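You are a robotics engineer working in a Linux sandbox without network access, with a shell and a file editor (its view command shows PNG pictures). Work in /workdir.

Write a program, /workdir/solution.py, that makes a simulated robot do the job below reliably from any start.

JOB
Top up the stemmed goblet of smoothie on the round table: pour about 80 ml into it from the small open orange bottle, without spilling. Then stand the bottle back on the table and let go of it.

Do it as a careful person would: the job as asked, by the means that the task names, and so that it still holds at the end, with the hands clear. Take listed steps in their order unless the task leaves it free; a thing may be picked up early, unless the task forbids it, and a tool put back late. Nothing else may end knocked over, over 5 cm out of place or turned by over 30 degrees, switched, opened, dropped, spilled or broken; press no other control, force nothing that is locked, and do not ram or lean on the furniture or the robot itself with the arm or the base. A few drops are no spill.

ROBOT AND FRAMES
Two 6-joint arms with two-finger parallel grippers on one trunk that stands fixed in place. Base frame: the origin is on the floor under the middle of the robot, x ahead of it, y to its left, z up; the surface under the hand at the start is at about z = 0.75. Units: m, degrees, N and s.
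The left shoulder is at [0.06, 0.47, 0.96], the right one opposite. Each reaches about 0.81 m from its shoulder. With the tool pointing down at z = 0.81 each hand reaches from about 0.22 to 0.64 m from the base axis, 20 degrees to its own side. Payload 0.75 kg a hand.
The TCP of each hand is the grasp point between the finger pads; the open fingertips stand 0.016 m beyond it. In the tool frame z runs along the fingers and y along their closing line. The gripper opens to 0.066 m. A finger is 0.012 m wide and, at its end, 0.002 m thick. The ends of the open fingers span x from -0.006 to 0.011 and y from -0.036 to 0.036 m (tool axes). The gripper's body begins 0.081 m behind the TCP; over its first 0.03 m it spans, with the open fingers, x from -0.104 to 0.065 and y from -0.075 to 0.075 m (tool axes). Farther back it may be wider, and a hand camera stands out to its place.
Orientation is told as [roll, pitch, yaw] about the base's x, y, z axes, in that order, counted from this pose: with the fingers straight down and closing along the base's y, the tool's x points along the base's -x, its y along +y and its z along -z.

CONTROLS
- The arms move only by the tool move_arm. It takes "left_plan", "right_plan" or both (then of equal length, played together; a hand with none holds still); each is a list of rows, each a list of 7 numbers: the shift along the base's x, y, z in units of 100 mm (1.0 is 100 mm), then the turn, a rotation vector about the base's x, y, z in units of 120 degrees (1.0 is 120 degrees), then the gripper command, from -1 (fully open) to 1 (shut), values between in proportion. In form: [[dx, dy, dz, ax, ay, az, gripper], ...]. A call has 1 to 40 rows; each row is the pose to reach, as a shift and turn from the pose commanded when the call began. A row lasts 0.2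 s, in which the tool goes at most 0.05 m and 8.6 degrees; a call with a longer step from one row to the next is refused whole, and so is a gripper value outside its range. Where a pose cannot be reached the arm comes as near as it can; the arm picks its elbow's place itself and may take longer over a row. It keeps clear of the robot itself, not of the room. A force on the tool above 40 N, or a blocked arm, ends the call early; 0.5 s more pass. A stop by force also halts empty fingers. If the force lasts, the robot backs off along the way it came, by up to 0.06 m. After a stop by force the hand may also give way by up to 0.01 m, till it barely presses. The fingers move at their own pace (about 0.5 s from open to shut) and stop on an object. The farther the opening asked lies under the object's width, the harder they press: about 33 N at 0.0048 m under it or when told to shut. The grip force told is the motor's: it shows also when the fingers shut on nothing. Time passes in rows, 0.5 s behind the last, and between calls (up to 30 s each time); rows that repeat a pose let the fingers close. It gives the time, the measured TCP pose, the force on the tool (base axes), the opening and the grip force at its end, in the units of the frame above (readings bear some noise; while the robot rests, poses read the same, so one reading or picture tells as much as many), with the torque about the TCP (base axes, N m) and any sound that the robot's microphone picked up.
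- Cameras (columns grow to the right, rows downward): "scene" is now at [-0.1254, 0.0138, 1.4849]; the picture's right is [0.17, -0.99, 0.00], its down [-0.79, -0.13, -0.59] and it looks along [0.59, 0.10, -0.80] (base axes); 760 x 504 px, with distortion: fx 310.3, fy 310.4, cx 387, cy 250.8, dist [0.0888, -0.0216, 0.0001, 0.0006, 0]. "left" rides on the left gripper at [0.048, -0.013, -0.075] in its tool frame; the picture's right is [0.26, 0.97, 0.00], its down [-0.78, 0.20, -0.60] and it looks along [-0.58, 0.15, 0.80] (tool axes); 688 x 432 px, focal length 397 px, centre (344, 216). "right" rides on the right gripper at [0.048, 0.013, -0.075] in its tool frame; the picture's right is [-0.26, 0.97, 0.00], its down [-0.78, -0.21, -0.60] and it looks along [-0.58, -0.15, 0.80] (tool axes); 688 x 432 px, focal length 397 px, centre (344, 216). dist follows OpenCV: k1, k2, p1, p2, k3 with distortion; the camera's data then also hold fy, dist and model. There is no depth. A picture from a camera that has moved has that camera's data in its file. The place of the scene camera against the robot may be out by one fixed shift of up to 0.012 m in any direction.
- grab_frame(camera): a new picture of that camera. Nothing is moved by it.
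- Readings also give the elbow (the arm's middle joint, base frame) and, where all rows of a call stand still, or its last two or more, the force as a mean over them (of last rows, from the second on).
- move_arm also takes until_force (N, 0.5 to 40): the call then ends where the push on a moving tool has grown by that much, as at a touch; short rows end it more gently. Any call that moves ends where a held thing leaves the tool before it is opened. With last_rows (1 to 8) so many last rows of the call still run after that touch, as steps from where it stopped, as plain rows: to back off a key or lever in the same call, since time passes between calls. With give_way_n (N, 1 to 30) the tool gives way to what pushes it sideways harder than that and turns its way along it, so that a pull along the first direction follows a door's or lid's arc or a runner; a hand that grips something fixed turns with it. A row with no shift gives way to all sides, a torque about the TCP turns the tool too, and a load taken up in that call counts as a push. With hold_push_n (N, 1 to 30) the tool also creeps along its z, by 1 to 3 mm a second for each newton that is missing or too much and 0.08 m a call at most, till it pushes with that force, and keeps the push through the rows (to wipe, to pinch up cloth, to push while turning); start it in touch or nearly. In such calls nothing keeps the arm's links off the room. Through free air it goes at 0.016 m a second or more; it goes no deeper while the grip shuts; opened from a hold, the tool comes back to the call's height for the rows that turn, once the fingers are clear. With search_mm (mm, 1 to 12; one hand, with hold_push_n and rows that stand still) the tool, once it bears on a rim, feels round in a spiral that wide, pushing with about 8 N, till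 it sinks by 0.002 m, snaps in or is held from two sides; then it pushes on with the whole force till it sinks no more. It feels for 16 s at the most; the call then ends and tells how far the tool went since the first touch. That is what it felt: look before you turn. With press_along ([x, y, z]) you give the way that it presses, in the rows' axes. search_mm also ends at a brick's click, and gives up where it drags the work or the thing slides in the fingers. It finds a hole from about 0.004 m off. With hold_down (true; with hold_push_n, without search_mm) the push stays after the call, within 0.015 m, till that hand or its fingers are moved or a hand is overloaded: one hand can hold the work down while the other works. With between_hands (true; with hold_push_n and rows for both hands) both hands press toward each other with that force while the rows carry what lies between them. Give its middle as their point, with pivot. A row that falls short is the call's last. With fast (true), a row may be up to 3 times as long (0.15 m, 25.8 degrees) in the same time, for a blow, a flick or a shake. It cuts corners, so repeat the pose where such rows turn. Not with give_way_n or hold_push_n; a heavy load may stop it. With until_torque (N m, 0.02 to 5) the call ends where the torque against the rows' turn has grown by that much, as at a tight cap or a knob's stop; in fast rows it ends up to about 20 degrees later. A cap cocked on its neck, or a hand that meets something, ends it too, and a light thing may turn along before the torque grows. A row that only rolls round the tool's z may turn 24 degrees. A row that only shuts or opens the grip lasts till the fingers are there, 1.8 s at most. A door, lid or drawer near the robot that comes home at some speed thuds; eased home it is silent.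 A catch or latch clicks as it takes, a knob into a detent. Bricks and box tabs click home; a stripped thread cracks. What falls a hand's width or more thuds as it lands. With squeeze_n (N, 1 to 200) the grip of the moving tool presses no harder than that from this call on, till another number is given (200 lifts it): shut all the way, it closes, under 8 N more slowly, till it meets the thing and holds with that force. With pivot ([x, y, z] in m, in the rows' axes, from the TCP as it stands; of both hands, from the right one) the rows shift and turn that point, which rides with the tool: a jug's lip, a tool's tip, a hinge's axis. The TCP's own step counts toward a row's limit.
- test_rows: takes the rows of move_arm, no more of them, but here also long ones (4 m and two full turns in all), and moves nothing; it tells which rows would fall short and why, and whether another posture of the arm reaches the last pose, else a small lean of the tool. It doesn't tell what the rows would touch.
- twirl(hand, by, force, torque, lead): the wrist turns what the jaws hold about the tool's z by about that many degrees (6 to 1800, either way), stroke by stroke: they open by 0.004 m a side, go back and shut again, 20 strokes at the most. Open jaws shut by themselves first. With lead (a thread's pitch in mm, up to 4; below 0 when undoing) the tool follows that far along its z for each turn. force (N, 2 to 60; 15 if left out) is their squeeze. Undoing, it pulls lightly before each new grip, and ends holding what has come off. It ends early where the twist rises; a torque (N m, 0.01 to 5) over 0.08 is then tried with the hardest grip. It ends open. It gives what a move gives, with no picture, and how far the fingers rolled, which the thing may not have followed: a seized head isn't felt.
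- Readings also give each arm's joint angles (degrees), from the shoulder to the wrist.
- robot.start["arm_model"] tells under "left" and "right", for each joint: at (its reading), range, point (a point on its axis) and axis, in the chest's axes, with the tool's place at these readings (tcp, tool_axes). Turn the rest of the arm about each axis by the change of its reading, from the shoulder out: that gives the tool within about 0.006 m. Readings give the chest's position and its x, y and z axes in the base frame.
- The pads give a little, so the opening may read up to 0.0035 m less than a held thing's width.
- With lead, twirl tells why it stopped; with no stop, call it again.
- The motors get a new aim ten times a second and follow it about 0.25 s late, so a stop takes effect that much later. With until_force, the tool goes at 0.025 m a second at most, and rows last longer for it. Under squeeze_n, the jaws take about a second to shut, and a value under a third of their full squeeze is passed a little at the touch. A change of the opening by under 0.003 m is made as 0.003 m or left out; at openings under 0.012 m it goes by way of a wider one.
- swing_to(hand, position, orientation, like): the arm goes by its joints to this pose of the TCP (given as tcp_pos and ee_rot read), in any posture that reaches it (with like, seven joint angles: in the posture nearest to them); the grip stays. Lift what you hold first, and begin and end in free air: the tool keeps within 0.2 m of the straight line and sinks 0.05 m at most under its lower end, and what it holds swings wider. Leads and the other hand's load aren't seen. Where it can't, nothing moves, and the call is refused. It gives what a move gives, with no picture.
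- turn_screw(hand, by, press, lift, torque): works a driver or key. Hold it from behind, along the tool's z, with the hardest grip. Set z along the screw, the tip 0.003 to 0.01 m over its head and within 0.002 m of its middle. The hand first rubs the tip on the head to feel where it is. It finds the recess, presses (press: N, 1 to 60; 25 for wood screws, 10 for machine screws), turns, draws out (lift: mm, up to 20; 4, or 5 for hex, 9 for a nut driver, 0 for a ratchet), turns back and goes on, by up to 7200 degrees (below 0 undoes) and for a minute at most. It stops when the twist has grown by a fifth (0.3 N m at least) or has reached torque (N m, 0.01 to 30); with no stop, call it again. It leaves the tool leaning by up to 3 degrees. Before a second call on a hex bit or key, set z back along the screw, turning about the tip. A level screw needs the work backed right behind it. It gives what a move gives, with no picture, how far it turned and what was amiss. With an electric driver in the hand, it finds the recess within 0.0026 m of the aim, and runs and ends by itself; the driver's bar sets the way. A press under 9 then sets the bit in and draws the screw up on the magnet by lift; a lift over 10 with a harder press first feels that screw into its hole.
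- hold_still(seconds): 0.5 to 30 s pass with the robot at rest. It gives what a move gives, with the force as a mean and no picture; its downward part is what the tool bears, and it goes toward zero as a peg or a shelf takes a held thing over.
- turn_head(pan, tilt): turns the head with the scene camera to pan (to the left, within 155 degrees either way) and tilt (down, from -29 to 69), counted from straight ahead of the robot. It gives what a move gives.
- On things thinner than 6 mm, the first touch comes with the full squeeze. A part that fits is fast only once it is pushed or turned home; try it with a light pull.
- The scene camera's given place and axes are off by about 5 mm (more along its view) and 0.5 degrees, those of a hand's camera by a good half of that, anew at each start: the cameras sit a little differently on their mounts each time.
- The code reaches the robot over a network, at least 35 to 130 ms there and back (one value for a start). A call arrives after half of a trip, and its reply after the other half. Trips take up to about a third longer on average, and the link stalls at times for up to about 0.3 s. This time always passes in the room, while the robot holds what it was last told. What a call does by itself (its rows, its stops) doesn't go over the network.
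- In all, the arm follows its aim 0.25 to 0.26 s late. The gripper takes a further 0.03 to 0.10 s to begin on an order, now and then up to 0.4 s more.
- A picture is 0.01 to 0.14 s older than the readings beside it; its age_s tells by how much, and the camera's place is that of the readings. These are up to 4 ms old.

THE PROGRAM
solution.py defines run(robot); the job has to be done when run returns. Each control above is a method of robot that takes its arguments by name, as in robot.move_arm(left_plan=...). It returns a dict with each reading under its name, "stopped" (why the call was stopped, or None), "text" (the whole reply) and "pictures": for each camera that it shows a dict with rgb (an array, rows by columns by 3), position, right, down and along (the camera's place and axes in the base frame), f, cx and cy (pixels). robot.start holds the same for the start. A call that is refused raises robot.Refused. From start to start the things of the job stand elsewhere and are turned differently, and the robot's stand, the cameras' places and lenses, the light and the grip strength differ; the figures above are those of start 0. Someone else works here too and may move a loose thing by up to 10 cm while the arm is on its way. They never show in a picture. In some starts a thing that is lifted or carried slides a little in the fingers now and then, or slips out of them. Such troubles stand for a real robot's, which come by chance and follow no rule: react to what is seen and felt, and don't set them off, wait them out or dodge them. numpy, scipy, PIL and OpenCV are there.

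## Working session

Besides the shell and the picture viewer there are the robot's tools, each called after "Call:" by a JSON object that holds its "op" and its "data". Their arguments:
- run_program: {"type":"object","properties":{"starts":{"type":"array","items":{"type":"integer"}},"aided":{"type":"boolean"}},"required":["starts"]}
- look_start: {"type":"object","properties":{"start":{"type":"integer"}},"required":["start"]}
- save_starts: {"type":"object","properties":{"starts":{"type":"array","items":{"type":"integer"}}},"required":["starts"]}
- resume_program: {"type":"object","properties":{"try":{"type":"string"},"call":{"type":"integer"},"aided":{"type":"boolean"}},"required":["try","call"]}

Start 0 reads:
clock: 0.0
left_tcp_pos: [0.2681, 0.1123, 1.1259]
left_ee_rot: [0.6, 0.3, 0.0]
left_force: [0.1, 0.6, -0.8]
left_ft_torque: [-0.03, 0.0, -0.05]
left_opening: 0.066
left_finger_force: 0.0
left_joint angles: [59.8, 13.9, 0.0, 58.9, 0.0, 108.0, 59.8]
left_elbow: [0.1249, 0.358, 1.2371]
right_tcp_pos: [0.2746, -0.0933, 1.1262]
right_ee_rot: [-0.6, 0.3, 0.1]
right_force: [-0.1, 0.5, -0.3]
right_ft_torque: [-0.01, 0.03, 0.0]
right_opening: 0.066
right_finger_force: 0.1
right_joint angles: [60.3, 18.9, 0.0, 51.4, 0.0, 110.4, 60.2]
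right_elbow: [0.1361, -0.3371, 1.2252]
chest position: [-0.0001, 0.0002, 0.9599]
chest axes: [[1.0, 0.0, 0.0], [0.0, 1.0, 0.0], [0.0, 0.0, 1.0]]
head pan, tilt: [9.6, 53.6]
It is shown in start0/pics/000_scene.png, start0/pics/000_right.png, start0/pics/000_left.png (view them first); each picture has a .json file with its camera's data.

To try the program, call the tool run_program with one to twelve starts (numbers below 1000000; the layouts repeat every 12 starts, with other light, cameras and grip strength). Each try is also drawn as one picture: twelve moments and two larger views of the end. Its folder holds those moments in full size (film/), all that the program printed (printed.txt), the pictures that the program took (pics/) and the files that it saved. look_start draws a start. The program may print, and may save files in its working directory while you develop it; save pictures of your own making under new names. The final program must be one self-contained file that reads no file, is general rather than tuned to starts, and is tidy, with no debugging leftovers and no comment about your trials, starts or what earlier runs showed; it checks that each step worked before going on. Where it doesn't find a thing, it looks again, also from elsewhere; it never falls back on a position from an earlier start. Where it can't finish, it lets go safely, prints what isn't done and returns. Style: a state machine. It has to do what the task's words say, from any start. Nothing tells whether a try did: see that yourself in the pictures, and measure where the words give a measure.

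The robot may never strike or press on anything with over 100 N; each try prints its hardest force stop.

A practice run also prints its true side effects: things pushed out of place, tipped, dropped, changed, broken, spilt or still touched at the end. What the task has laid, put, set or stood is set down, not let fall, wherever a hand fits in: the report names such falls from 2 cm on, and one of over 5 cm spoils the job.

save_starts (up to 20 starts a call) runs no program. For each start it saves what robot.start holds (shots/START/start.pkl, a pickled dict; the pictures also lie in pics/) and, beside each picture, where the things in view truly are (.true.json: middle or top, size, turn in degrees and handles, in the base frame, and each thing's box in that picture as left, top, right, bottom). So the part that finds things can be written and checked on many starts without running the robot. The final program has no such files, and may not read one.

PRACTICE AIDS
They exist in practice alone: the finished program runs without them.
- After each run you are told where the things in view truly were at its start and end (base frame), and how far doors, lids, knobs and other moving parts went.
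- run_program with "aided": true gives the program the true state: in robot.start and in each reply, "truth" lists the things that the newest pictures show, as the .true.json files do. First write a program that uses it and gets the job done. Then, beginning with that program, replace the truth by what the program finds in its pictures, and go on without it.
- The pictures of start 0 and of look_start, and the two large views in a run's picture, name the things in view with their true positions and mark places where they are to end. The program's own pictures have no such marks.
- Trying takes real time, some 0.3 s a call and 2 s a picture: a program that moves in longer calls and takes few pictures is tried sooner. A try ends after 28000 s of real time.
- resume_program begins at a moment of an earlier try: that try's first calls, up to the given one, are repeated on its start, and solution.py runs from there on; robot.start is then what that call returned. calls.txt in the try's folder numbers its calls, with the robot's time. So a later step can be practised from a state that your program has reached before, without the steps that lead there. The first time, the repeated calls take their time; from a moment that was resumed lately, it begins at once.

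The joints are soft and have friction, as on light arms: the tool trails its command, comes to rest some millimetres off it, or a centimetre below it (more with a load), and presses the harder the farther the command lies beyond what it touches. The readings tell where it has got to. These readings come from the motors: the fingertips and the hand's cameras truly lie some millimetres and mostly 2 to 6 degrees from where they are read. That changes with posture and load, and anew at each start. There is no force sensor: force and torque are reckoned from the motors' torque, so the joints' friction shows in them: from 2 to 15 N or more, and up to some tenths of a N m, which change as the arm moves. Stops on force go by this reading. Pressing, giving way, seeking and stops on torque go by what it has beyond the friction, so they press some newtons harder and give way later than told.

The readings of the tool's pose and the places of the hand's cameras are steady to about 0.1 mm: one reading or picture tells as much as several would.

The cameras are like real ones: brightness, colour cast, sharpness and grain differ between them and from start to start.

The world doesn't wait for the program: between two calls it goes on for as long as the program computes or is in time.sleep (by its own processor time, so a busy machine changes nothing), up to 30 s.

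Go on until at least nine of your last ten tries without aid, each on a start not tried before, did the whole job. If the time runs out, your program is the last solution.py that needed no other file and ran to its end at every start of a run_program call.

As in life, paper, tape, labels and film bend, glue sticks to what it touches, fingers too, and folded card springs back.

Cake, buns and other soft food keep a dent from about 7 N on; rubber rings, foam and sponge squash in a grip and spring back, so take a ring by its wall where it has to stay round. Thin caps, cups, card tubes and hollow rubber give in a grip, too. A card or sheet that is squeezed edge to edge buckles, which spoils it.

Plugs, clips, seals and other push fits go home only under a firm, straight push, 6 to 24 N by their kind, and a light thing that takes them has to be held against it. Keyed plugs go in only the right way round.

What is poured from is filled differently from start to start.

```bash
cd /workdir; ls -laR . | head -50; cat start0/pics/*.json; nproc; free -g; python3 -c "import cv2, scipy, numpy; print(cv2.__version__, scipy.__version__, numpy.__version__)"; pip list 2>/dev/null
```

```text
.:
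total 16
drwxr-xr-x  4 agent agent 4096 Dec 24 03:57 .
drwxr-xr-x 22 root  root  4096 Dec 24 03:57 ..
drwxr-xr-x  2 agent agent 4096 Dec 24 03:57 pics
drwxr-xr-x  3 agent agent 4096 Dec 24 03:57 start0

./pics:
total 8
drwxr-xr-x 2 agent agent 4096 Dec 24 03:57 .
drwxr-xr-x 4 agent agent 4096 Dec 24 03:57 ..

./start0:
total 12
drwxr-xr-x 3 agent agent 4096 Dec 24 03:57 .
drwxr-xr-x 4 agent agent 4096 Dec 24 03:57 ..
drwxr-xr-x 2 agent agent 4096 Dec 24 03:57 pics

./start0/pics:
total 1340
drwxr-xr-x 2 agent agent   4096 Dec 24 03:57 .
drwxr-xr-x 3 agent agent   4096 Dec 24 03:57 ..
-rw-r--r-- 1 agent agent    197 Jan  1  1970 000_left.json
-rw-r--r-- 1 agent agent 439726 Jan  1  1970 000_left.png
-rw-r--r-- 1 agent agent    201 Jan  1  1970 000_right.json
-rw-r--r-- 1 agent agent 372677 Jan  1  1970 000_right.png
-rw-r--r-- 1 agent agent    276 Jan  1  1970 000_scene.json
-rw-r--r-- 1 agent agent 536271 Jan  1  1970 000_scene.png
{"position": [0.2197, 0.0987, 1.202], "right": [-0.2565, 0.9665, 0.0136], "down": [0.7797, 0.1986, 0.5938], "along": [0.5712, 0.1629, -0.8045], "f": 397.1, "cx": 344.0, "cy": 216.0, "age_s": 0.036}{"position": [0.2265, -0.0797, 1.2012], "right": [0.2538, 0.9672, -0.0105], "down": [0.7801, -0.1983, 0.5934], "along": [0.5718, -0.1588, -0.8049], "f": 397.1, "cx": 344.0, "cy": 216.0, "age_s": 0.021}{"position": [-0.1254, 0.0138, 1.4849], "right": [0.1669, -0.986, 0.0], "down": [-0.7936, -0.1344, -0.5935], "along": [0.5851, 0.0991, -0.8049], "f": 310.3, "cx": 387.0, "cy": 250.8, "fy": 310.4, "dist": [0.0888, -0.0216, 0.0001, 0.0006, 0], "model": "radial", "age_s": 0.021}2
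               total        used        free      shared  buff/cache   available
Mem:               3           0           3           0           0           3
Swap:              0           0           0
4.12.0 1.16.1 2.3.5
```

View /workdir/start0/pics/000_scene.png

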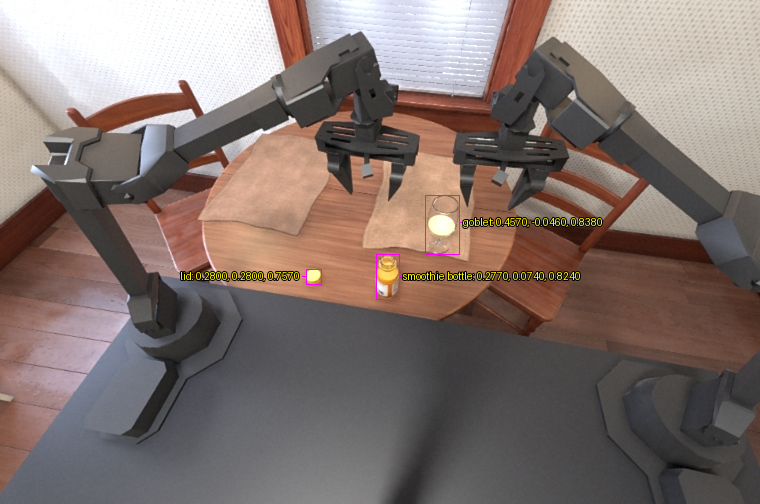

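View /workdir/start0/pics/000_right.png

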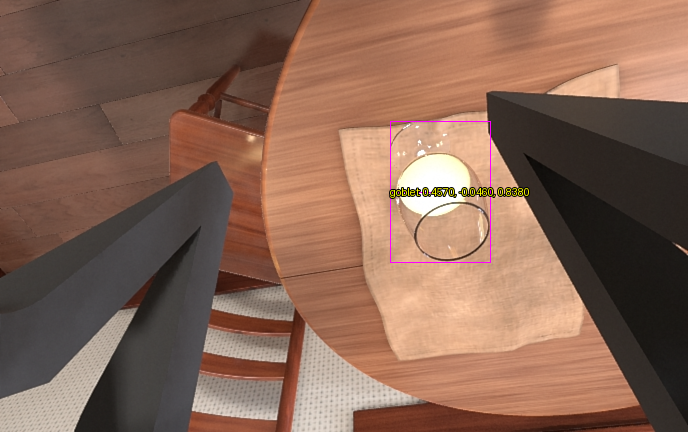

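View /workdir/start0/pics/000_left.png

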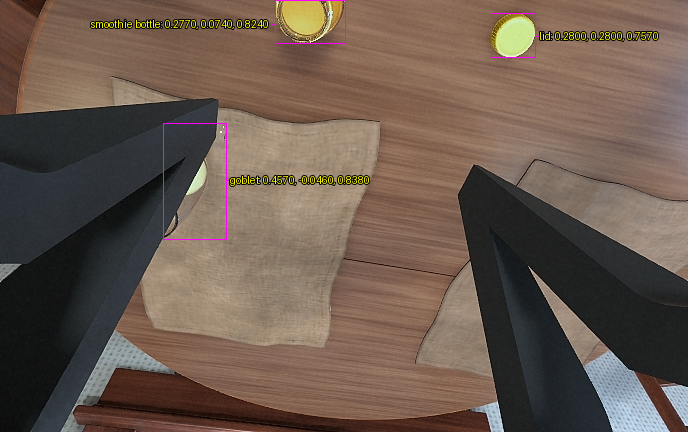

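Call:
{"op": "save_starts", "data": {"starts": [0,1,2,3,4,5,6,7,8,9,10,11,12,13,14,15,16,17,18,19]}}

```text
shots/0: start.pkl, pics/000_scene.true.json, pics/000_right.true.json, pics/000_left.true.json
shots/1: start.pkl, pics/000_scene.true.json, pics/000_right.true.json, pics/000_left.true.json
shots/2: start.pkl, pics/000_scene.true.json, pics/000_right.true.json, pics/000_left.true.json
shots/3: start.pkl, pics/000_scene.true.json, pics/000_right.true.json, pics/000_left.true.json
shots/4: start.pkl, pics/000_scene.true.json, pics/000_right.true.json, pics/000_left.true.json
shots/5: start.pkl, pics/000_scene.true.json, pics/000_right.true.json, pics/000_left.true.json
shots/6: start.pkl, pics/000_scene.true.json, pics/000_right.true.json, pics/000_left.true.json
shots/7: start.pkl, pics/000_scene.true.json, pics/000_right.true.json, pics/000_left.true.json
shots/8: start.pkl, pics/000_scene.true.json, pics/000_right.true.json, pics/000_left.true.json
shots/9: start.pkl, pics/000_scene.true.json, pics/000_right.true.json, pics/000_left.true.json
shots/10: start.pkl, pics/000_scene.true.json, pics/000_right.true.json, pics/000_left.true.json
shots/11: start.pkl, pics/000_scene.true.json, pics/000_right.true.json, pics/000_left.true.json
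shots/12: start.pkl, pics/000_scene.true.json, pics/000_right.true.json, pics/000_left.true.json
shots/13: start.pkl, pics/000_scene.true.json, pics/000_right.true.json, pics/000_left.true.json
shots/14: start.pkl, pics/000_scene.true.json, pics/000_right.true.json, pics/000_left.true.json
shots/15: start.pkl, pics/000_scene.true.json, pics/000_right.true.json, pics/000_left.true.json
shots/16: start.pkl, pics/000_scene.true.json, pics/000_right.true.json, pics/000_left.true.json
shots/17: start.pkl, pics/000_scene.true.json, pics/000_right.true.json, pics/000_left.true.json
shots/18: start.pkl, pics/000_scene.true.json, pics/000_right.true.json, pics/000_left.true.json
shots/19: start.pkl, pics/000_scene.true.json, pics/000_right.true.json, pics/000_left.true.json
```

```bash
cd /workdir; ls shots/0/pics; cat shots/0/pics/000_scene.true.json; echo; python3 -c "
import pickle, numpy as np, json
s=pickle.load(open('shots/0/start.pkl','rb'))
for k,v in s.items():
    if k=='pictures':
        for c,p in v.items(): print(c,{a:(b if a!='rgb' else b.shape) for a,b in p.items()})
    else: print(k,':',v)
for i in range(20):
    s=pickle.load(open(f'shots/{i}/start.pkl','rb'))
    print(i,s['left_tcp_pos'],s['right_tcp_pos'],s['head pan, tilt'],s['chest position'], s['pictures']['scene']['position'], s['pictures']['scene']['f'], s['pictures']['left']['f'])
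    for t in json.load(open(f'shots/{i}/pics/000_scene.true.json')): print('    ',t)
"
```

```text
000_left.json
000_left.png
000_left.true.json
000_right.json
000_right.png
000_right.true.json
000_scene.json
000_scene.png
000_scene.true.json
{"time_s": 0.0, "things": [{"name": "smoothie bottle", "centre": [0.277, 0.074, 0.824], "size": [0.056, 0.056, 0.148], "yaw": 114.0, "tilt": 0, "foot_top_z": [0.75, 0.898], "box": [376, 254, 399, 299]}, {"name": "goblet", "centre": [0.457, -0.046, 0.838], "size": [0.082, 0.08, 0.17], "yaw": 37.0, "tilt": 1, "foot_top_z": [0.751, 0.924], "box": [425, 195, 459, 254]}, {"name": "lid", "centre": [0.28, 0.28, 0.757], "size": [0.041, 0.041, 0.015], "yaw": -90.0, "tilt": 0, "foot_top_z": [0.75, 0.765], "box": [306, 269, 321, 284]}]}
stopped : None
text : clock: 0.0
left_tcp_pos: [0.2681, 0.1123, 1.1259]
left_ee_rot: [0.6, 0.3, 0.0]
left_force: [0.1, 0.6, -0.8]
left_ft_torque: [-0.03, 0.0, -0.05]
left_opening: 0.066
left_finger_force: 0.0
left_joint angles: [59.8, 13.9, 0.0, 58.9, 0.0, 108.0, 59.8]
left_elbow: [0.1249, 0.358, 1.2371]
right_tcp_pos: [0.2746, -0.0933, 1.1262]
right_ee_rot: [-0.6, 0.3, 0.1]
right_force: [-0.1, 0.5, -0.3]
right_ft_torque: [-0.01, 0.03, 0.0]
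right_opening: 0.066
right_finger_force: 0.1
right_joint angles: [60.3, 18.9, 0.0, 51.4, 0.0, 110.4, 60.2]
right_elbow: [0.1361, -0.3371, 1.2252]
chest position: [-0.0001, 0.0002, 0.9599]
chest axes: [[1.0, 0.0, 0.0], [0.0, 1.0, 0.0], [0.0, 0.0, 1.0]]
head pan, tilt: [9.6, 53.6]
clock : 0.0
left_tcp_pos : [0.2681, 0.1123, 1.1259]
left_ee_rot : [0.6, 0.3, 0.0]
left_force : [0.1, 0.6, -0.8]
left_ft_torque : [-0.03, 0.0, -0.05]
left_opening : 0.066
left_finger_force : 0.0
left_joint angles : [59.8, 13.9, 0.0, 58.9, 0.0, 108.0, 59.8]
left_elbow : [0.1249, 0.358, 1.2371]
right_tcp_pos : [0.2746, -0.0933, 1.1262]
right_ee_rot : [-0.6, 0.3, 0.1]
right_force : [-0.1, 0.5, -0.3]
right_ft_torque : [-0.01, 0.03, 0.0]
right_opening : 0.066
right_finger_force : 0.1
right_joint angles : [60.3, 18.9, 0.0, 51.4, 0.0, 110.4, 60.2]
right_elbow : [0.1361, -0.3371, 1.2252]
chest position : [-0.0001, 0.0002, 0.9599]
chest axes : [[1.0, 0.0, 0.0], [0.0, 1.0, 0.0], [0.0, 0.0, 1.0]]
head pan, tilt : [9.6, 53.6]
scene {'position': array([-0.1254,  0.0138,  1.4849]), 'right': array([ 0.1669, -0.986 ,  0.    ]), 'down': array([-0.7936, -0.1344, -0.5935]), 'along': array([ 0.5851,  0.0991, -0.8049]), 'f': 310.3, 'cx': 387.0, 'cy': 250.8, 'fy': 310.4, 'dist': array([ 0.0888, -0.0216,  0.0001,  0.0006,  0.    ]), 'model': 'radial', 'age_s': 0.021, 'rgb': (504, 760, 3)}
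right {'position': array([ 0.2265, -0.0797,  1.2012]), 'right': array([ 0.2538,  0.9672, -0.0105]), 'down': array([ 0.7801, -0.1983,  0.5934]), 'along': array([ 0.5718, -0.1588, -0.8049]), 'f': 397.1, 'cx': 344.0, 'cy': 216.0, 'age_s': 0.021, 'rgb': (432, 688, 3)}
left {'position': array([0.2197, 0.0987, 1.202 ]), 'right': array([-0.2565,  0.9665,  0.0136]), 'down': array([0.7797, 0.1986, 0.5938]), 'along': array([ 0.5712,  0.1629, -0.8045]), 'f': 397.1, 'cx': 344.0, 'cy': 216.0, 'age_s': 0.036, 'rgb': (432, 688, 3)}
arm_model : {'left': {'at': [59.82, 13.91, 0.0, 58.86, 0.01, 107.99, 59.76], 'range': [[-175.0, 175.0], [-104.0, 70.0], [0.0, 0.0], [2.0, 178.0], [-175.0, 175.0], [-105.0, 126.0], [-175.0, 175.0]], 'point': [[0.06, 0.47, -0.048], [0.06, 0.47, 0.0], [0.06, 0.47, 0.0], [0.1253, 0.3577, 0.2769], [0.2213, 0.1926, 0.3361], [0.2694, 0.11, 0.3658], [0.2687, 0.1112, 0.261]], 'axis': [[0.0, 0.0, -1.0], [0.8644, 0.5027, 0.0], [0.0, 0.0, 0.0], [0.8644, 0.5027, 0.0], [-0.4802, 0.8256, -0.2963], [0.8645, 0.5027, -0.0001], [0.0067, -0.0113, 0.9999]], 'slides': [False, False, False, False, False, False, False], 'tcp': [0.2681, 0.1123, 0.166], 'tool_axes': [[-1.0, 0.0002, 0.0059], [0.0003, 0.9999, 0.0113], [-0.0059, 0.0113, -0.9999]]}, 'right': {'at': [60.34, 18.9, 0.0, 51.39, 0.03, 110.4, 60.23], 'range': [[-175.0, 175.0], [-104.0, 70.0], [0.0, 0.0], [2.0, 178.0], [-175.0, 175.0], [-105.0, 126.0], [-175.0, 175.0]], 'point': [[0.06, -0.47, -0.0481], [0.06, -0.47, 0.0], [0.06, -0.47, 0.0], [0.136, -0.3366, 0.2645], [0.2292, -0.173, 0.332], [0.2758, -0.0912, 0.3657], [0.2751, -0.0923, 0.2609]], 'axis': [[0.0, 0.0, 1.0], [-0.8689, 0.4949, 0.0], [0.0, 0.0, 0.0], [-0.8689, 0.4949, 0.0], [0.4659, 0.8181, 0.3372], [-0.869, 0.4948, 0.0005], [-0.0064, -0.0102, -0.9999]], 'slides': [False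, False, False, False, False, False, False], 'tcp': [0.2746, -0.0932, 0.166], 'tool_axes': [[-1.0, -0.0012, 0.0056], [-0.0013, 0.9999, -0.0102], [-0.0056, -0.0102, -0.9999]]}}
0 [0.2681, 0.1123, 1.1259] [0.2746, -0.0933, 1.1262] [9.6, 53.6] [-0.0001, 0.0002, 0.9599] [-0.1254  0.0138  1.4849] 310.3 397.1
     time_s
     things
1 [0.2817, 0.0709, 1.1254] [0.3095, -0.1733, 1.1268] [-10.7, 48.9] [-0.0001, -0.0001, 0.96] [-0.1203 -0.0163  1.4918] 383.2 397.1
     time_s
     things
2 [0.3966, 0.4706, 1.1226] [0.2829, -0.2139, 1.1275] [-2.3, 43.1] [0.0001, -0.0001, 0.96] [-0.113  -0.0037  1.5011] 377.5 397.1
     time_s
     things
3 [0.2816, 0.0701, 1.1254] [0.2822, -0.2129, 1.1271] [-26.7, 55.0] [-0.0001, 0.0001, 0.96] [-0.1346 -0.0365  1.4829] 277.1 397.1
     time_s
     things
4 [0.2866, 0.047, 1.1248] [0.2596, -0.1305, 1.1494] [-21.7, 53.8] [-0.0001, 0.0001, 0.96] [-0.1304 -0.0305  1.4846] 312.6 397.1
     time_s
     things
5 [0.2787, 0.0819, 1.1253] [0.3102, -0.1714, 1.1268] [-24.7, 55.4] [-0.0001, -0.0, 0.9601] [-0.1339 -0.0337  1.4823] 284.4 397.1
     time_s
     things
6 [0.2793, 0.0812, 1.1253] [0.2646, -0.1192, 1.1265] [14.3, 53.5] [-0.0, -0.0001, 0.9599] [-0.1267  0.0205  1.485 ] 302.3 397.1
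     time_s
     things
7 [0.2778, 0.085, 1.1261] [0.2624, -0.123, 1.1262] [-8.5, 41.8] [-0.0001, 0.0001, 0.9599] [-0.1127 -0.0141  1.5033] 352.5 397.1
     time_s
     things
8 [0.2912, 0.2019, 1.1263] [0.2854, -0.055, 1.125] [26.9, 54.0] [-0.0002, -0.0, 0.96] [-0.1337  0.0373  1.4843] 301.1 397.1
     time_s
     things
9 [0.2695, 0.1075, 1.1262] [0.2611, -0.1254, 1.1269] [8.9, 47.7] [-0.0001, 0.0, 0.96] [-0.1186  0.0139  1.4937] 337.2 397.1
     time_s
     things
10 [0.3107, 0.1712, 1.127] [0.2784, -0.0823, 1.1263] [-8.3, 49.1] [0.0, 0.0, 0.9599] [-0.12   -0.0127  1.4916] 351.2 397.1
     time_s
     things
11 [0.3964, 0.4696, 1.1223] [0.3028, -0.1847, 1.1266] [-6.4, 51.6] [0.0001, 0.0002, 0.9601] [-0.1224 -0.0096  1.4878] 334.3 397.1
     time_s
     things
12 [0.3126, 0.1676, 1.1263] [0.275, -0.0921, 1.126] [8.3, 57.7] [-0.0002, 0.0001, 0.9598] [-0.1303  0.0112  1.4791] 293.7 397.1
     time_s
     things
13 [0.2755, 0.0927, 1.1261] [0.2582, -0.1322, 1.1264] [7.4, 40.3] [0.0002, 0.0002, 0.9598] [-0.1112  0.0124  1.5058] 362.6 397.1
     time_s
     things
14 [0.397, 0.4706, 1.1228] [0.3077, -0.2845, 1.1279] [-19.2, 50.7] [0.0001, -0.0, 0.96] [-0.1256 -0.0284  1.4892] 331.0 397.1
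     time_s
     things
15 [0.2861, 0.0515, 1.1249] [0.293, -0.1987, 1.1269] [-13.9, 45.0] [0.0001, 0.0001, 0.9601] [-0.1174 -0.0222  1.4981] 292.4 397.1
     time_s
     things
16 [0.2795, 0.0775, 1.1248] [0.3071, -0.1771, 1.1267] [10.1, 51.7] [0.0001, -0.0, 0.9601] [-0.1233  0.0149  1.4878] 370.2 397.1
     time_s
     things
17 [0.2861, 0.0528, 1.1247] [0.275, -0.224, 1.1479] [5.4, 45.7] [0.0001, 0.0001, 0.96] [-0.1158  0.0086  1.4969] 336.3 397.1
     time_s
     things
18 [0.279, 0.0817, 1.1254] [0.314, -0.1642, 1.1267] [-18.2, 37.8] [-0.0, -0.0, 0.96] [-0.1133 -0.0308  1.51  ] 296.0 397.1
     time_s
     things
19 [0.2667, 0.1148, 1.1265] [0.3073, -0.177, 1.1266] [10.0, 43.2] [-0.0001, 0.0001, 0.96] [-0.1144  0.0163  1.5009] 363.0 397.1
     time_s
     things
```

```bash
cd /workdir; python3 -c "
import pickle, numpy as np, json
from PIL import Image
for i in range(20):
    print(i)
    for t in json.load(open(f'shots/{i}/pics/000_scene.true.json'))['things']: print('    ',t)
for k in range(0,20,6):
    ims=[Image.open(f'shots/{i}/pics/000_scene.png') for i in range(k,min(k+6,20))]
    W=Image.new('RGB',(760*2,504*3))
    for j,im in enumerate(ims): W.paste(im,((j%2)*760,(j//2)*504))
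    W.save(f'/tmp/m{k}.png')
"
```

```text
0
     {'name': 'smoothie bottle', 'centre': [0.277, 0.074, 0.824], 'size': [0.056, 0.056, 0.148], 'yaw': 114.0, 'tilt': 0, 'foot_top_z': [0.75, 0.898], 'box': [376, 254, 399, 299]}
     {'name': 'goblet', 'centre': [0.457, -0.046, 0.838], 'size': [0.082, 0.08, 0.17], 'yaw': 37.0, 'tilt': 1, 'foot_top_z': [0.751, 0.924], 'box': [425, 195, 459, 254]}
     {'name': 'lid', 'centre': [0.28, 0.28, 0.757], 'size': [0.041, 0.041, 0.015], 'yaw': -90.0, 'tilt': 0, 'foot_top_z': [0.75, 0.765], 'box': [306, 269, 321, 284]}
1
     {'name': 'smoothie bottle', 'centre': [0.346, 0.039, 0.824], 'size': [0.056, 0.056, 0.148], 'yaw': 55.0, 'tilt': 0, 'foot_top_z': [0.75, 0.898], 'box': [309, 268, 341, 325]}
     {'name': 'goblet', 'centre': [0.655, -0.119, 0.837], 'size': [0.082, 0.08, 0.17], 'yaw': 84.0, 'tilt': 0, 'foot_top_z': [0.752, 0.922], 'box': [358, 151, 391, 219]}
     {'name': 'lid', 'centre': [0.38, 0.23, 0.757], 'size': [0.041, 0.041, 0.015], 'yaw': -90.0, 'tilt': 0, 'foot_top_z': [0.75, 0.765], 'box': [228, 306, 250, 325]}
2
     {'name': 'smoothie bottle', 'centre': [0.312, -0.076, 0.824], 'size': [0.056, 0.056, 0.148], 'yaw': -94.0, 'tilt': 0, 'foot_top_z': [0.75, 0.898], 'box': [397, 321, 426, 380]}
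     {'name': 'goblet', 'centre': [0.526, -0.167, 0.837], 'size': [0.082, 0.08, 0.17], 'yaw': 176.0, 'tilt': 0, 'foot_top_z': [0.752, 0.922], 'box': [423, 234, 459, 302]}
3
     {'name': 'smoothie bottle', 'centre': [0.351, -0.075, 0.824], 'size': [0.056, 0.056, 0.148], 'yaw': 43.0, 'tilt': 0, 'foot_top_z': [0.75, 0.898], 'box': [308, 234, 334, 275]}
     {'name': 'goblet', 'centre': [0.654, -0.142, 0.837], 'size': [0.082, 0.08, 0.17], 'yaw': 84.0, 'tilt': 0, 'foot_top_z': [0.752, 0.922], 'box': [292, 151, 325, 205]}
     {'name': 'lid', 'centre': [0.28, 0.18, 0.757], 'size': [0.041, 0.041, 0.015], 'yaw': -90.0, 'tilt': 0, 'foot_top_z': [0.75, 0.765], 'box': [230, 317, 249, 335]}
4
     {'name': 'smoothie bottle', 'centre': [0.345, 0.03, 0.824], 'size': [0.056, 0.056, 0.148], 'yaw': -98.0, 'tilt': 0, 'foot_top_z': [0.75, 0.898], 'box': [278, 252, 310, 297]}
     {'name': 'goblet', 'centre': [0.687, -0.172, 0.837], 'size': [0.082, 0.08, 0.17], 'yaw': -106.0, 'tilt': 0, 'foot_top_z': [0.752, 0.922], 'box': [322, 139, 347, 196]}
     {'name': 'lid', 'centre': [0.33, 0.18, 0.757], 'size': [0.041, 0.041, 0.015], 'yaw': -90.0, 'tilt': 0, 'foot_top_z': [0.75, 0.765], 'box': [231, 304, 250, 322]}
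5
     {'name': 'smoothie bottle', 'centre': [0.261, -0.064, 0.824], 'size': [0.056, 0.056, 0.148], 'yaw': -139.0, 'tilt': 0, 'foot_top_z': [0.75, 0.898], 'box': [321, 259, 347, 301]}
     {'name': 'goblet', 'centre': [0.516, -0.091, 0.837], 'size': [0.082, 0.08, 0.17], 'yaw': 155.0, 'tilt': 0, 'foot_top_z': [0.752, 0.922], 'box': [296, 180, 331, 235]}
     {'name': 'lid', 'centre': [0.28, 0.18, 0.757], 'size': [0.041, 0.041, 0.015], 'yaw': -90.0, 'tilt': 0, 'foot_top_z': [0.75, 0.765], 'box': [235, 313, 254, 330]}
6
     {'name': 'smoothie bottle', 'centre': [0.384, 0.001, 0.824], 'size': [0.056, 0.056, 0.148], 'yaw': 26.0, 'tilt': 0, 'foot_top_z': [0.75, 0.898], 'box': [426, 230, 450, 275]}
     {'name': 'goblet', 'centre': [0.667, -0.091, 0.837], 'size': [0.082, 0.08, 0.17], 'yaw': 66.0, 'tilt': 0, 'foot_top_z': [0.752, 0.922], 'box': [464, 156, 497, 213]}
     {'name': 'lid', 'centre': [0.38, 0.23, 0.757], 'size': [0.041, 0.041, 0.015], 'yaw': -90.0, 'tilt': 0, 'foot_top_z': [0.75, 0.765], 'box': [353, 245, 367, 258]}
7
     {'name': 'smoothie bottle', 'centre': [0.326, -0.051, 0.824], 'size': [0.056, 0.056, 0.148], 'yaw': -112.0, 'tilt': 0, 'foot_top_z': [0.75, 0.898], 'box': [362, 323, 389, 379]}
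     {'name': 'goblet', 'centre': [0.566, 0.025, 0.838], 'size': [0.082, 0.08, 0.17], 'yaw': 37.0, 'tilt': 2, 'foot_top_z': [0.752, 0.924], 'box': [322, 241, 353, 305]}
     {'name': 'lid', 'centre': [0.28, 0.23, 0.757], 'size': [0.041, 0.041, 0.015], 'yaw': -90.0, 'tilt': 0, 'foot_top_z': [0.75, 0.765], 'box': [236, 395, 258, 418]}
8
     {'name': 'smoothie bottle', 'centre': [0.217, 0.135, 0.824], 'size': [0.056, 0.056, 0.148], 'yaw': -8.0, 'tilt': 0, 'foot_top_z': [0.75, 0.898], 'box': [403, 268, 428, 308]}
     {'name': 'goblet', 'centre': [0.591, 0.029, 0.837], 'size': [0.082, 0.08, 0.17], 'yaw': -74.0, 'tilt': 0, 'foot_top_z': [0.752, 0.922], 'box': [481, 174, 524, 232]}
     {'name': 'lid', 'centre': [0.28, 0.28, 0.757], 'size': [0.041, 0.041, 0.015], 'yaw': -90.0, 'tilt': 0, 'foot_top_z': [0.75, 0.765], 'box': [370, 257, 385, 271]}
9
     {'name': 'smoothie bottle', 'centre': [0.412, -0.03, 0.824], 'size': [0.056, 0.056, 0.148], 'yaw': 164.0, 'tilt': 0, 'foot_top_z': [0.75, 0.898], 'box': [422, 258, 447, 308]}
     {'name': 'goblet', 'centre': [0.604, -0.041, 0.837], 'size': [0.082, 0.08, 0.17], 'yaw': 12.0, 'tilt': 0, 'foot_top_z': [0.752, 0.922], 'box': [428, 196, 460, 256]}
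     {'name': 'lid', 'centre': [0.38, 0.18, 0.757], 'size': [0.041, 0.041, 0.015], 'yaw': -90.0, 'tilt': 0, 'foot_top_z': [0.75, 0.765], 'box': [345, 290, 361, 305]}
10
     {'name': 'smoothie bottle', 'centre': [0.406, 0.0, 0.824], 'size': [0.056, 0.056, 0.148], 'yaw': -131.0, 'tilt': 0, 'foot_top_z': [0.75, 0.898], 'box': [332, 246, 358, 298]}
     {'name': 'goblet', 'centre': [0.569, 0.04, 0.838], 'size': [0.082, 0.08, 0.17], 'yaw': -142.0, 'tilt': 2, 'foot_top_z': [0.751, 0.925], 'box': [306, 189, 342, 254]}
     {'name': 'lid', 'centre': [0.38, 0.28, 0.757], 'size': [0.041, 0.041, 0.015], 'yaw': -90.0, 'tilt': 0, 'foot_top_z': [0.75, 0.765], 'box': [220, 304, 240, 321]}
11
     {'name': 'smoothie bottle', 'centre': [0.328, -0.039, 0.824], 'size': [0.056, 0.056, 0.148], 'yaw': -19.0, 'tilt': 0, 'foot_top_z': [0.75, 0.898], 'box': [368, 255, 392, 304]}
     {'name': 'goblet', 'centre': [0.491, -0.102, 0.837], 'size': [0.082, 0.08, 0.17], 'yaw': -152.0, 'tilt': 0, 'foot_top_z': [0.752, 0.922], 'box': [381, 192, 413, 254]}
     {'name': 'placemat', 'centre': [0.651, 0.471, 0.752], 'corners': [[0.878, 0.627, 0.751], [0.415, 0.639, 0.753], [0.409, 0.323, 0.755], [0.872, 0.312, 0.756]], 'top_z': 0.756, 'own_corners': [[0.415, 0.639, 0.753], [0.409, 0.323, 0.755], [0.872, 0.312, 0.756], [0.878, 0.627, 0.751]], 'lies_open': 1.0, 'box': [102, 168, 263, 296]}
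     {'name': 'lid', 'centre': [0.28, 0.23, 0.757], 'size': [0.041, 0.041, 0.015], 'yaw': -90.0, 'tilt': 0, 'foot_top_z': [0.75, 0.765], 'box': [260, 314, 280, 333]}
12
     {'name': 'smoothie bottle', 'centre': [0.277, 0.074, 0.824], 'size': [0.056, 0.056, 0.148], 'yaw': 114.0, 'tilt': 0, 'foot_top_z': [0.75, 0.898], 'box': [376, 231, 398, 274]}
     {'name': 'goblet', 'centre': [0.457, -0.046, 0.838], 'size': [0.082, 0.08, 0.17], 'yaw': 37.0, 'tilt': 1, 'foot_top_z': [0.751, 0.924], 'box': [422, 172, 455, 231]}
     {'name': 'lid', 'centre': [0.28, 0.28, 0.757], 'size': [0.041, 0.041, 0.015], 'yaw': -90.0, 'tilt': 0, 'foot_top_z': [0.75, 0.765], 'box': [309, 248, 324, 262]}
13
     {'name': 'smoothie bottle', 'centre': [0.346, 0.039, 0.824], 'size': [0.056, 0.056, 0.148], 'yaw': 55.0, 'tilt': 0, 'foot_top_z': [0.75, 0.898], 'box': [394, 330, 422, 388]}
     {'name': 'goblet', 'centre': [0.655, -0.119, 0.837], 'size': [0.082, 0.08, 0.17], 'yaw': 84.0, 'tilt': 0, 'foot_top_z': [0.752, 0.922], 'box': [458, 234, 489, 296]}
     {'name': 'lid', 'centre': [0.38, 0.23, 0.757], 'size': [0.041, 0.041, 0.015], 'yaw': -90.0, 'tilt': 0, 'foot_top_z': [0.75, 0.765], 'box': [321, 345, 339, 362]}
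14
     {'name': 'smoothie bottle', 'centre': [0.312, -0.076, 0.824], 'size': [0.056, 0.056, 0.148], 'yaw': -94.0, 'tilt': 0, 'foot_top_z': [0.75, 0.898], 'box': [333, 261, 359, 309]}
     {'name': 'goblet', 'centre': [0.526, -0.167, 0.837], 'size': [0.082, 0.08, 0.17], 'yaw': 176.0, 'tilt': 0, 'foot_top_z': [0.752, 0.922], 'box': [340, 181, 371, 241]}
15
     {'name': 'smoothie bottle', 'centre': [0.351, -0.075, 0.824], 'size': [0.056, 0.056, 0.148], 'yaw': 43.0, 'tilt': 0, 'foot_top_z': [0.75, 0.898], 'box': [356, 282, 378, 327]}
     {'name': 'goblet', 'centre': [0.654, -0.142, 0.837], 'size': [0.082, 0.08, 0.17], 'yaw': 84.0, 'tilt': 0, 'foot_top_z': [0.752, 0.922], 'box': [357, 201, 382, 252]}
     {'name': 'lid', 'centre': [0.28, 0.18, 0.757], 'size': [0.041, 0.041, 0.015], 'yaw': -90.0, 'tilt': 0, 'foot_top_z': [0.75, 0.765], 'box': [266, 353, 284, 371]}
16
     {'name': 'smoothie bottle', 'centre': [0.345, 0.03, 0.824], 'size': [0.056, 0.056, 0.148], 'yaw': -98.0, 'tilt': 0, 'foot_top_z': [0.75, 0.898], 'box': [399, 248, 427, 302]}
     {'name': 'goblet', 'centre': [0.687, -0.172, 0.837], 'size': [0.082, 0.08, 0.17], 'yaw': -106.0, 'tilt': 0, 'foot_top_z': [0.752, 0.922], 'box': [485, 146, 529, 212]}
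     {'name': 'lid', 'centre': [0.33, 0.18, 0.757], 'size': [0.041, 0.041, 0.015], 'yaw': -90.0, 'tilt': 0, 'foot_top_z': [0.75, 0.765], 'box': [340, 278, 357, 295]}
17
     {'name': 'smoothie bottle', 'centre': [0.261, -0.064, 0.824], 'size': [0.056, 0.056, 0.148], 'yaw': -139.0, 'tilt': 0, 'foot_top_z': [0.75, 0.898], 'box': [419, 321, 448, 374]}
     {'name': 'goblet', 'centre': [0.516, -0.091, 0.837], 'size': [0.082, 0.08, 0.17], 'yaw': 155.0, 'tilt': 0, 'foot_top_z': [0.752, 0.922], 'box': [427, 226, 462, 288]}
     {'name': 'lid', 'centre': [0.28, 0.18, 0.757], 'size': [0.041, 0.041, 0.015], 'yaw': -90.0, 'tilt': 0, 'foot_top_z': [0.75, 0.765], 'box': [320, 337, 338, 355]}
18
     {'name': 'smoothie bottle', 'centre': [0.384, 0.001, 0.824], 'size': [0.056, 0.056, 0.148], 'yaw': 26.0, 'tilt': 0, 'foot_top_z': [0.75, 0.898], 'box': [304, 325, 330, 373]}
     {'name': 'goblet', 'centre': [0.667, -0.091, 0.837], 'size': [0.082, 0.08, 0.17], 'yaw': 66.0, 'tilt': 0, 'foot_top_z': [0.752, 0.922], 'box': [318, 244, 345, 294]}
     {'name': 'lid', 'centre': [0.38, 0.23, 0.757], 'size': [0.041, 0.041, 0.015], 'yaw': -90.0, 'tilt': 0, 'foot_top_z': [0.75, 0.765], 'box': [218, 383, 238, 402]}
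19
     {'name': 'smoothie bottle', 'centre': [0.326, -0.051, 0.824], 'size': [0.056, 0.056, 0.148], 'yaw': -112.0, 'tilt': 0, 'foot_top_z': [0.75, 0.898], 'box': [438, 325, 470, 381]}
     {'name': 'goblet', 'centre': [0.566, 0.024, 0.838], 'size': [0.082, 0.08, 0.17], 'yaw': 36.0, 'tilt': 2, 'foot_top_z': [0.752, 0.924], 'box': [415, 230, 448, 295]}
     {'name': 'lid', 'centre': [0.28, 0.23, 0.757], 'size': [0.041, 0.041, 0.015], 'yaw': -90.0, 'tilt': 0, 'foot_top_z': [0.75, 0.765], 'box': [315, 356, 334, 376]}
```

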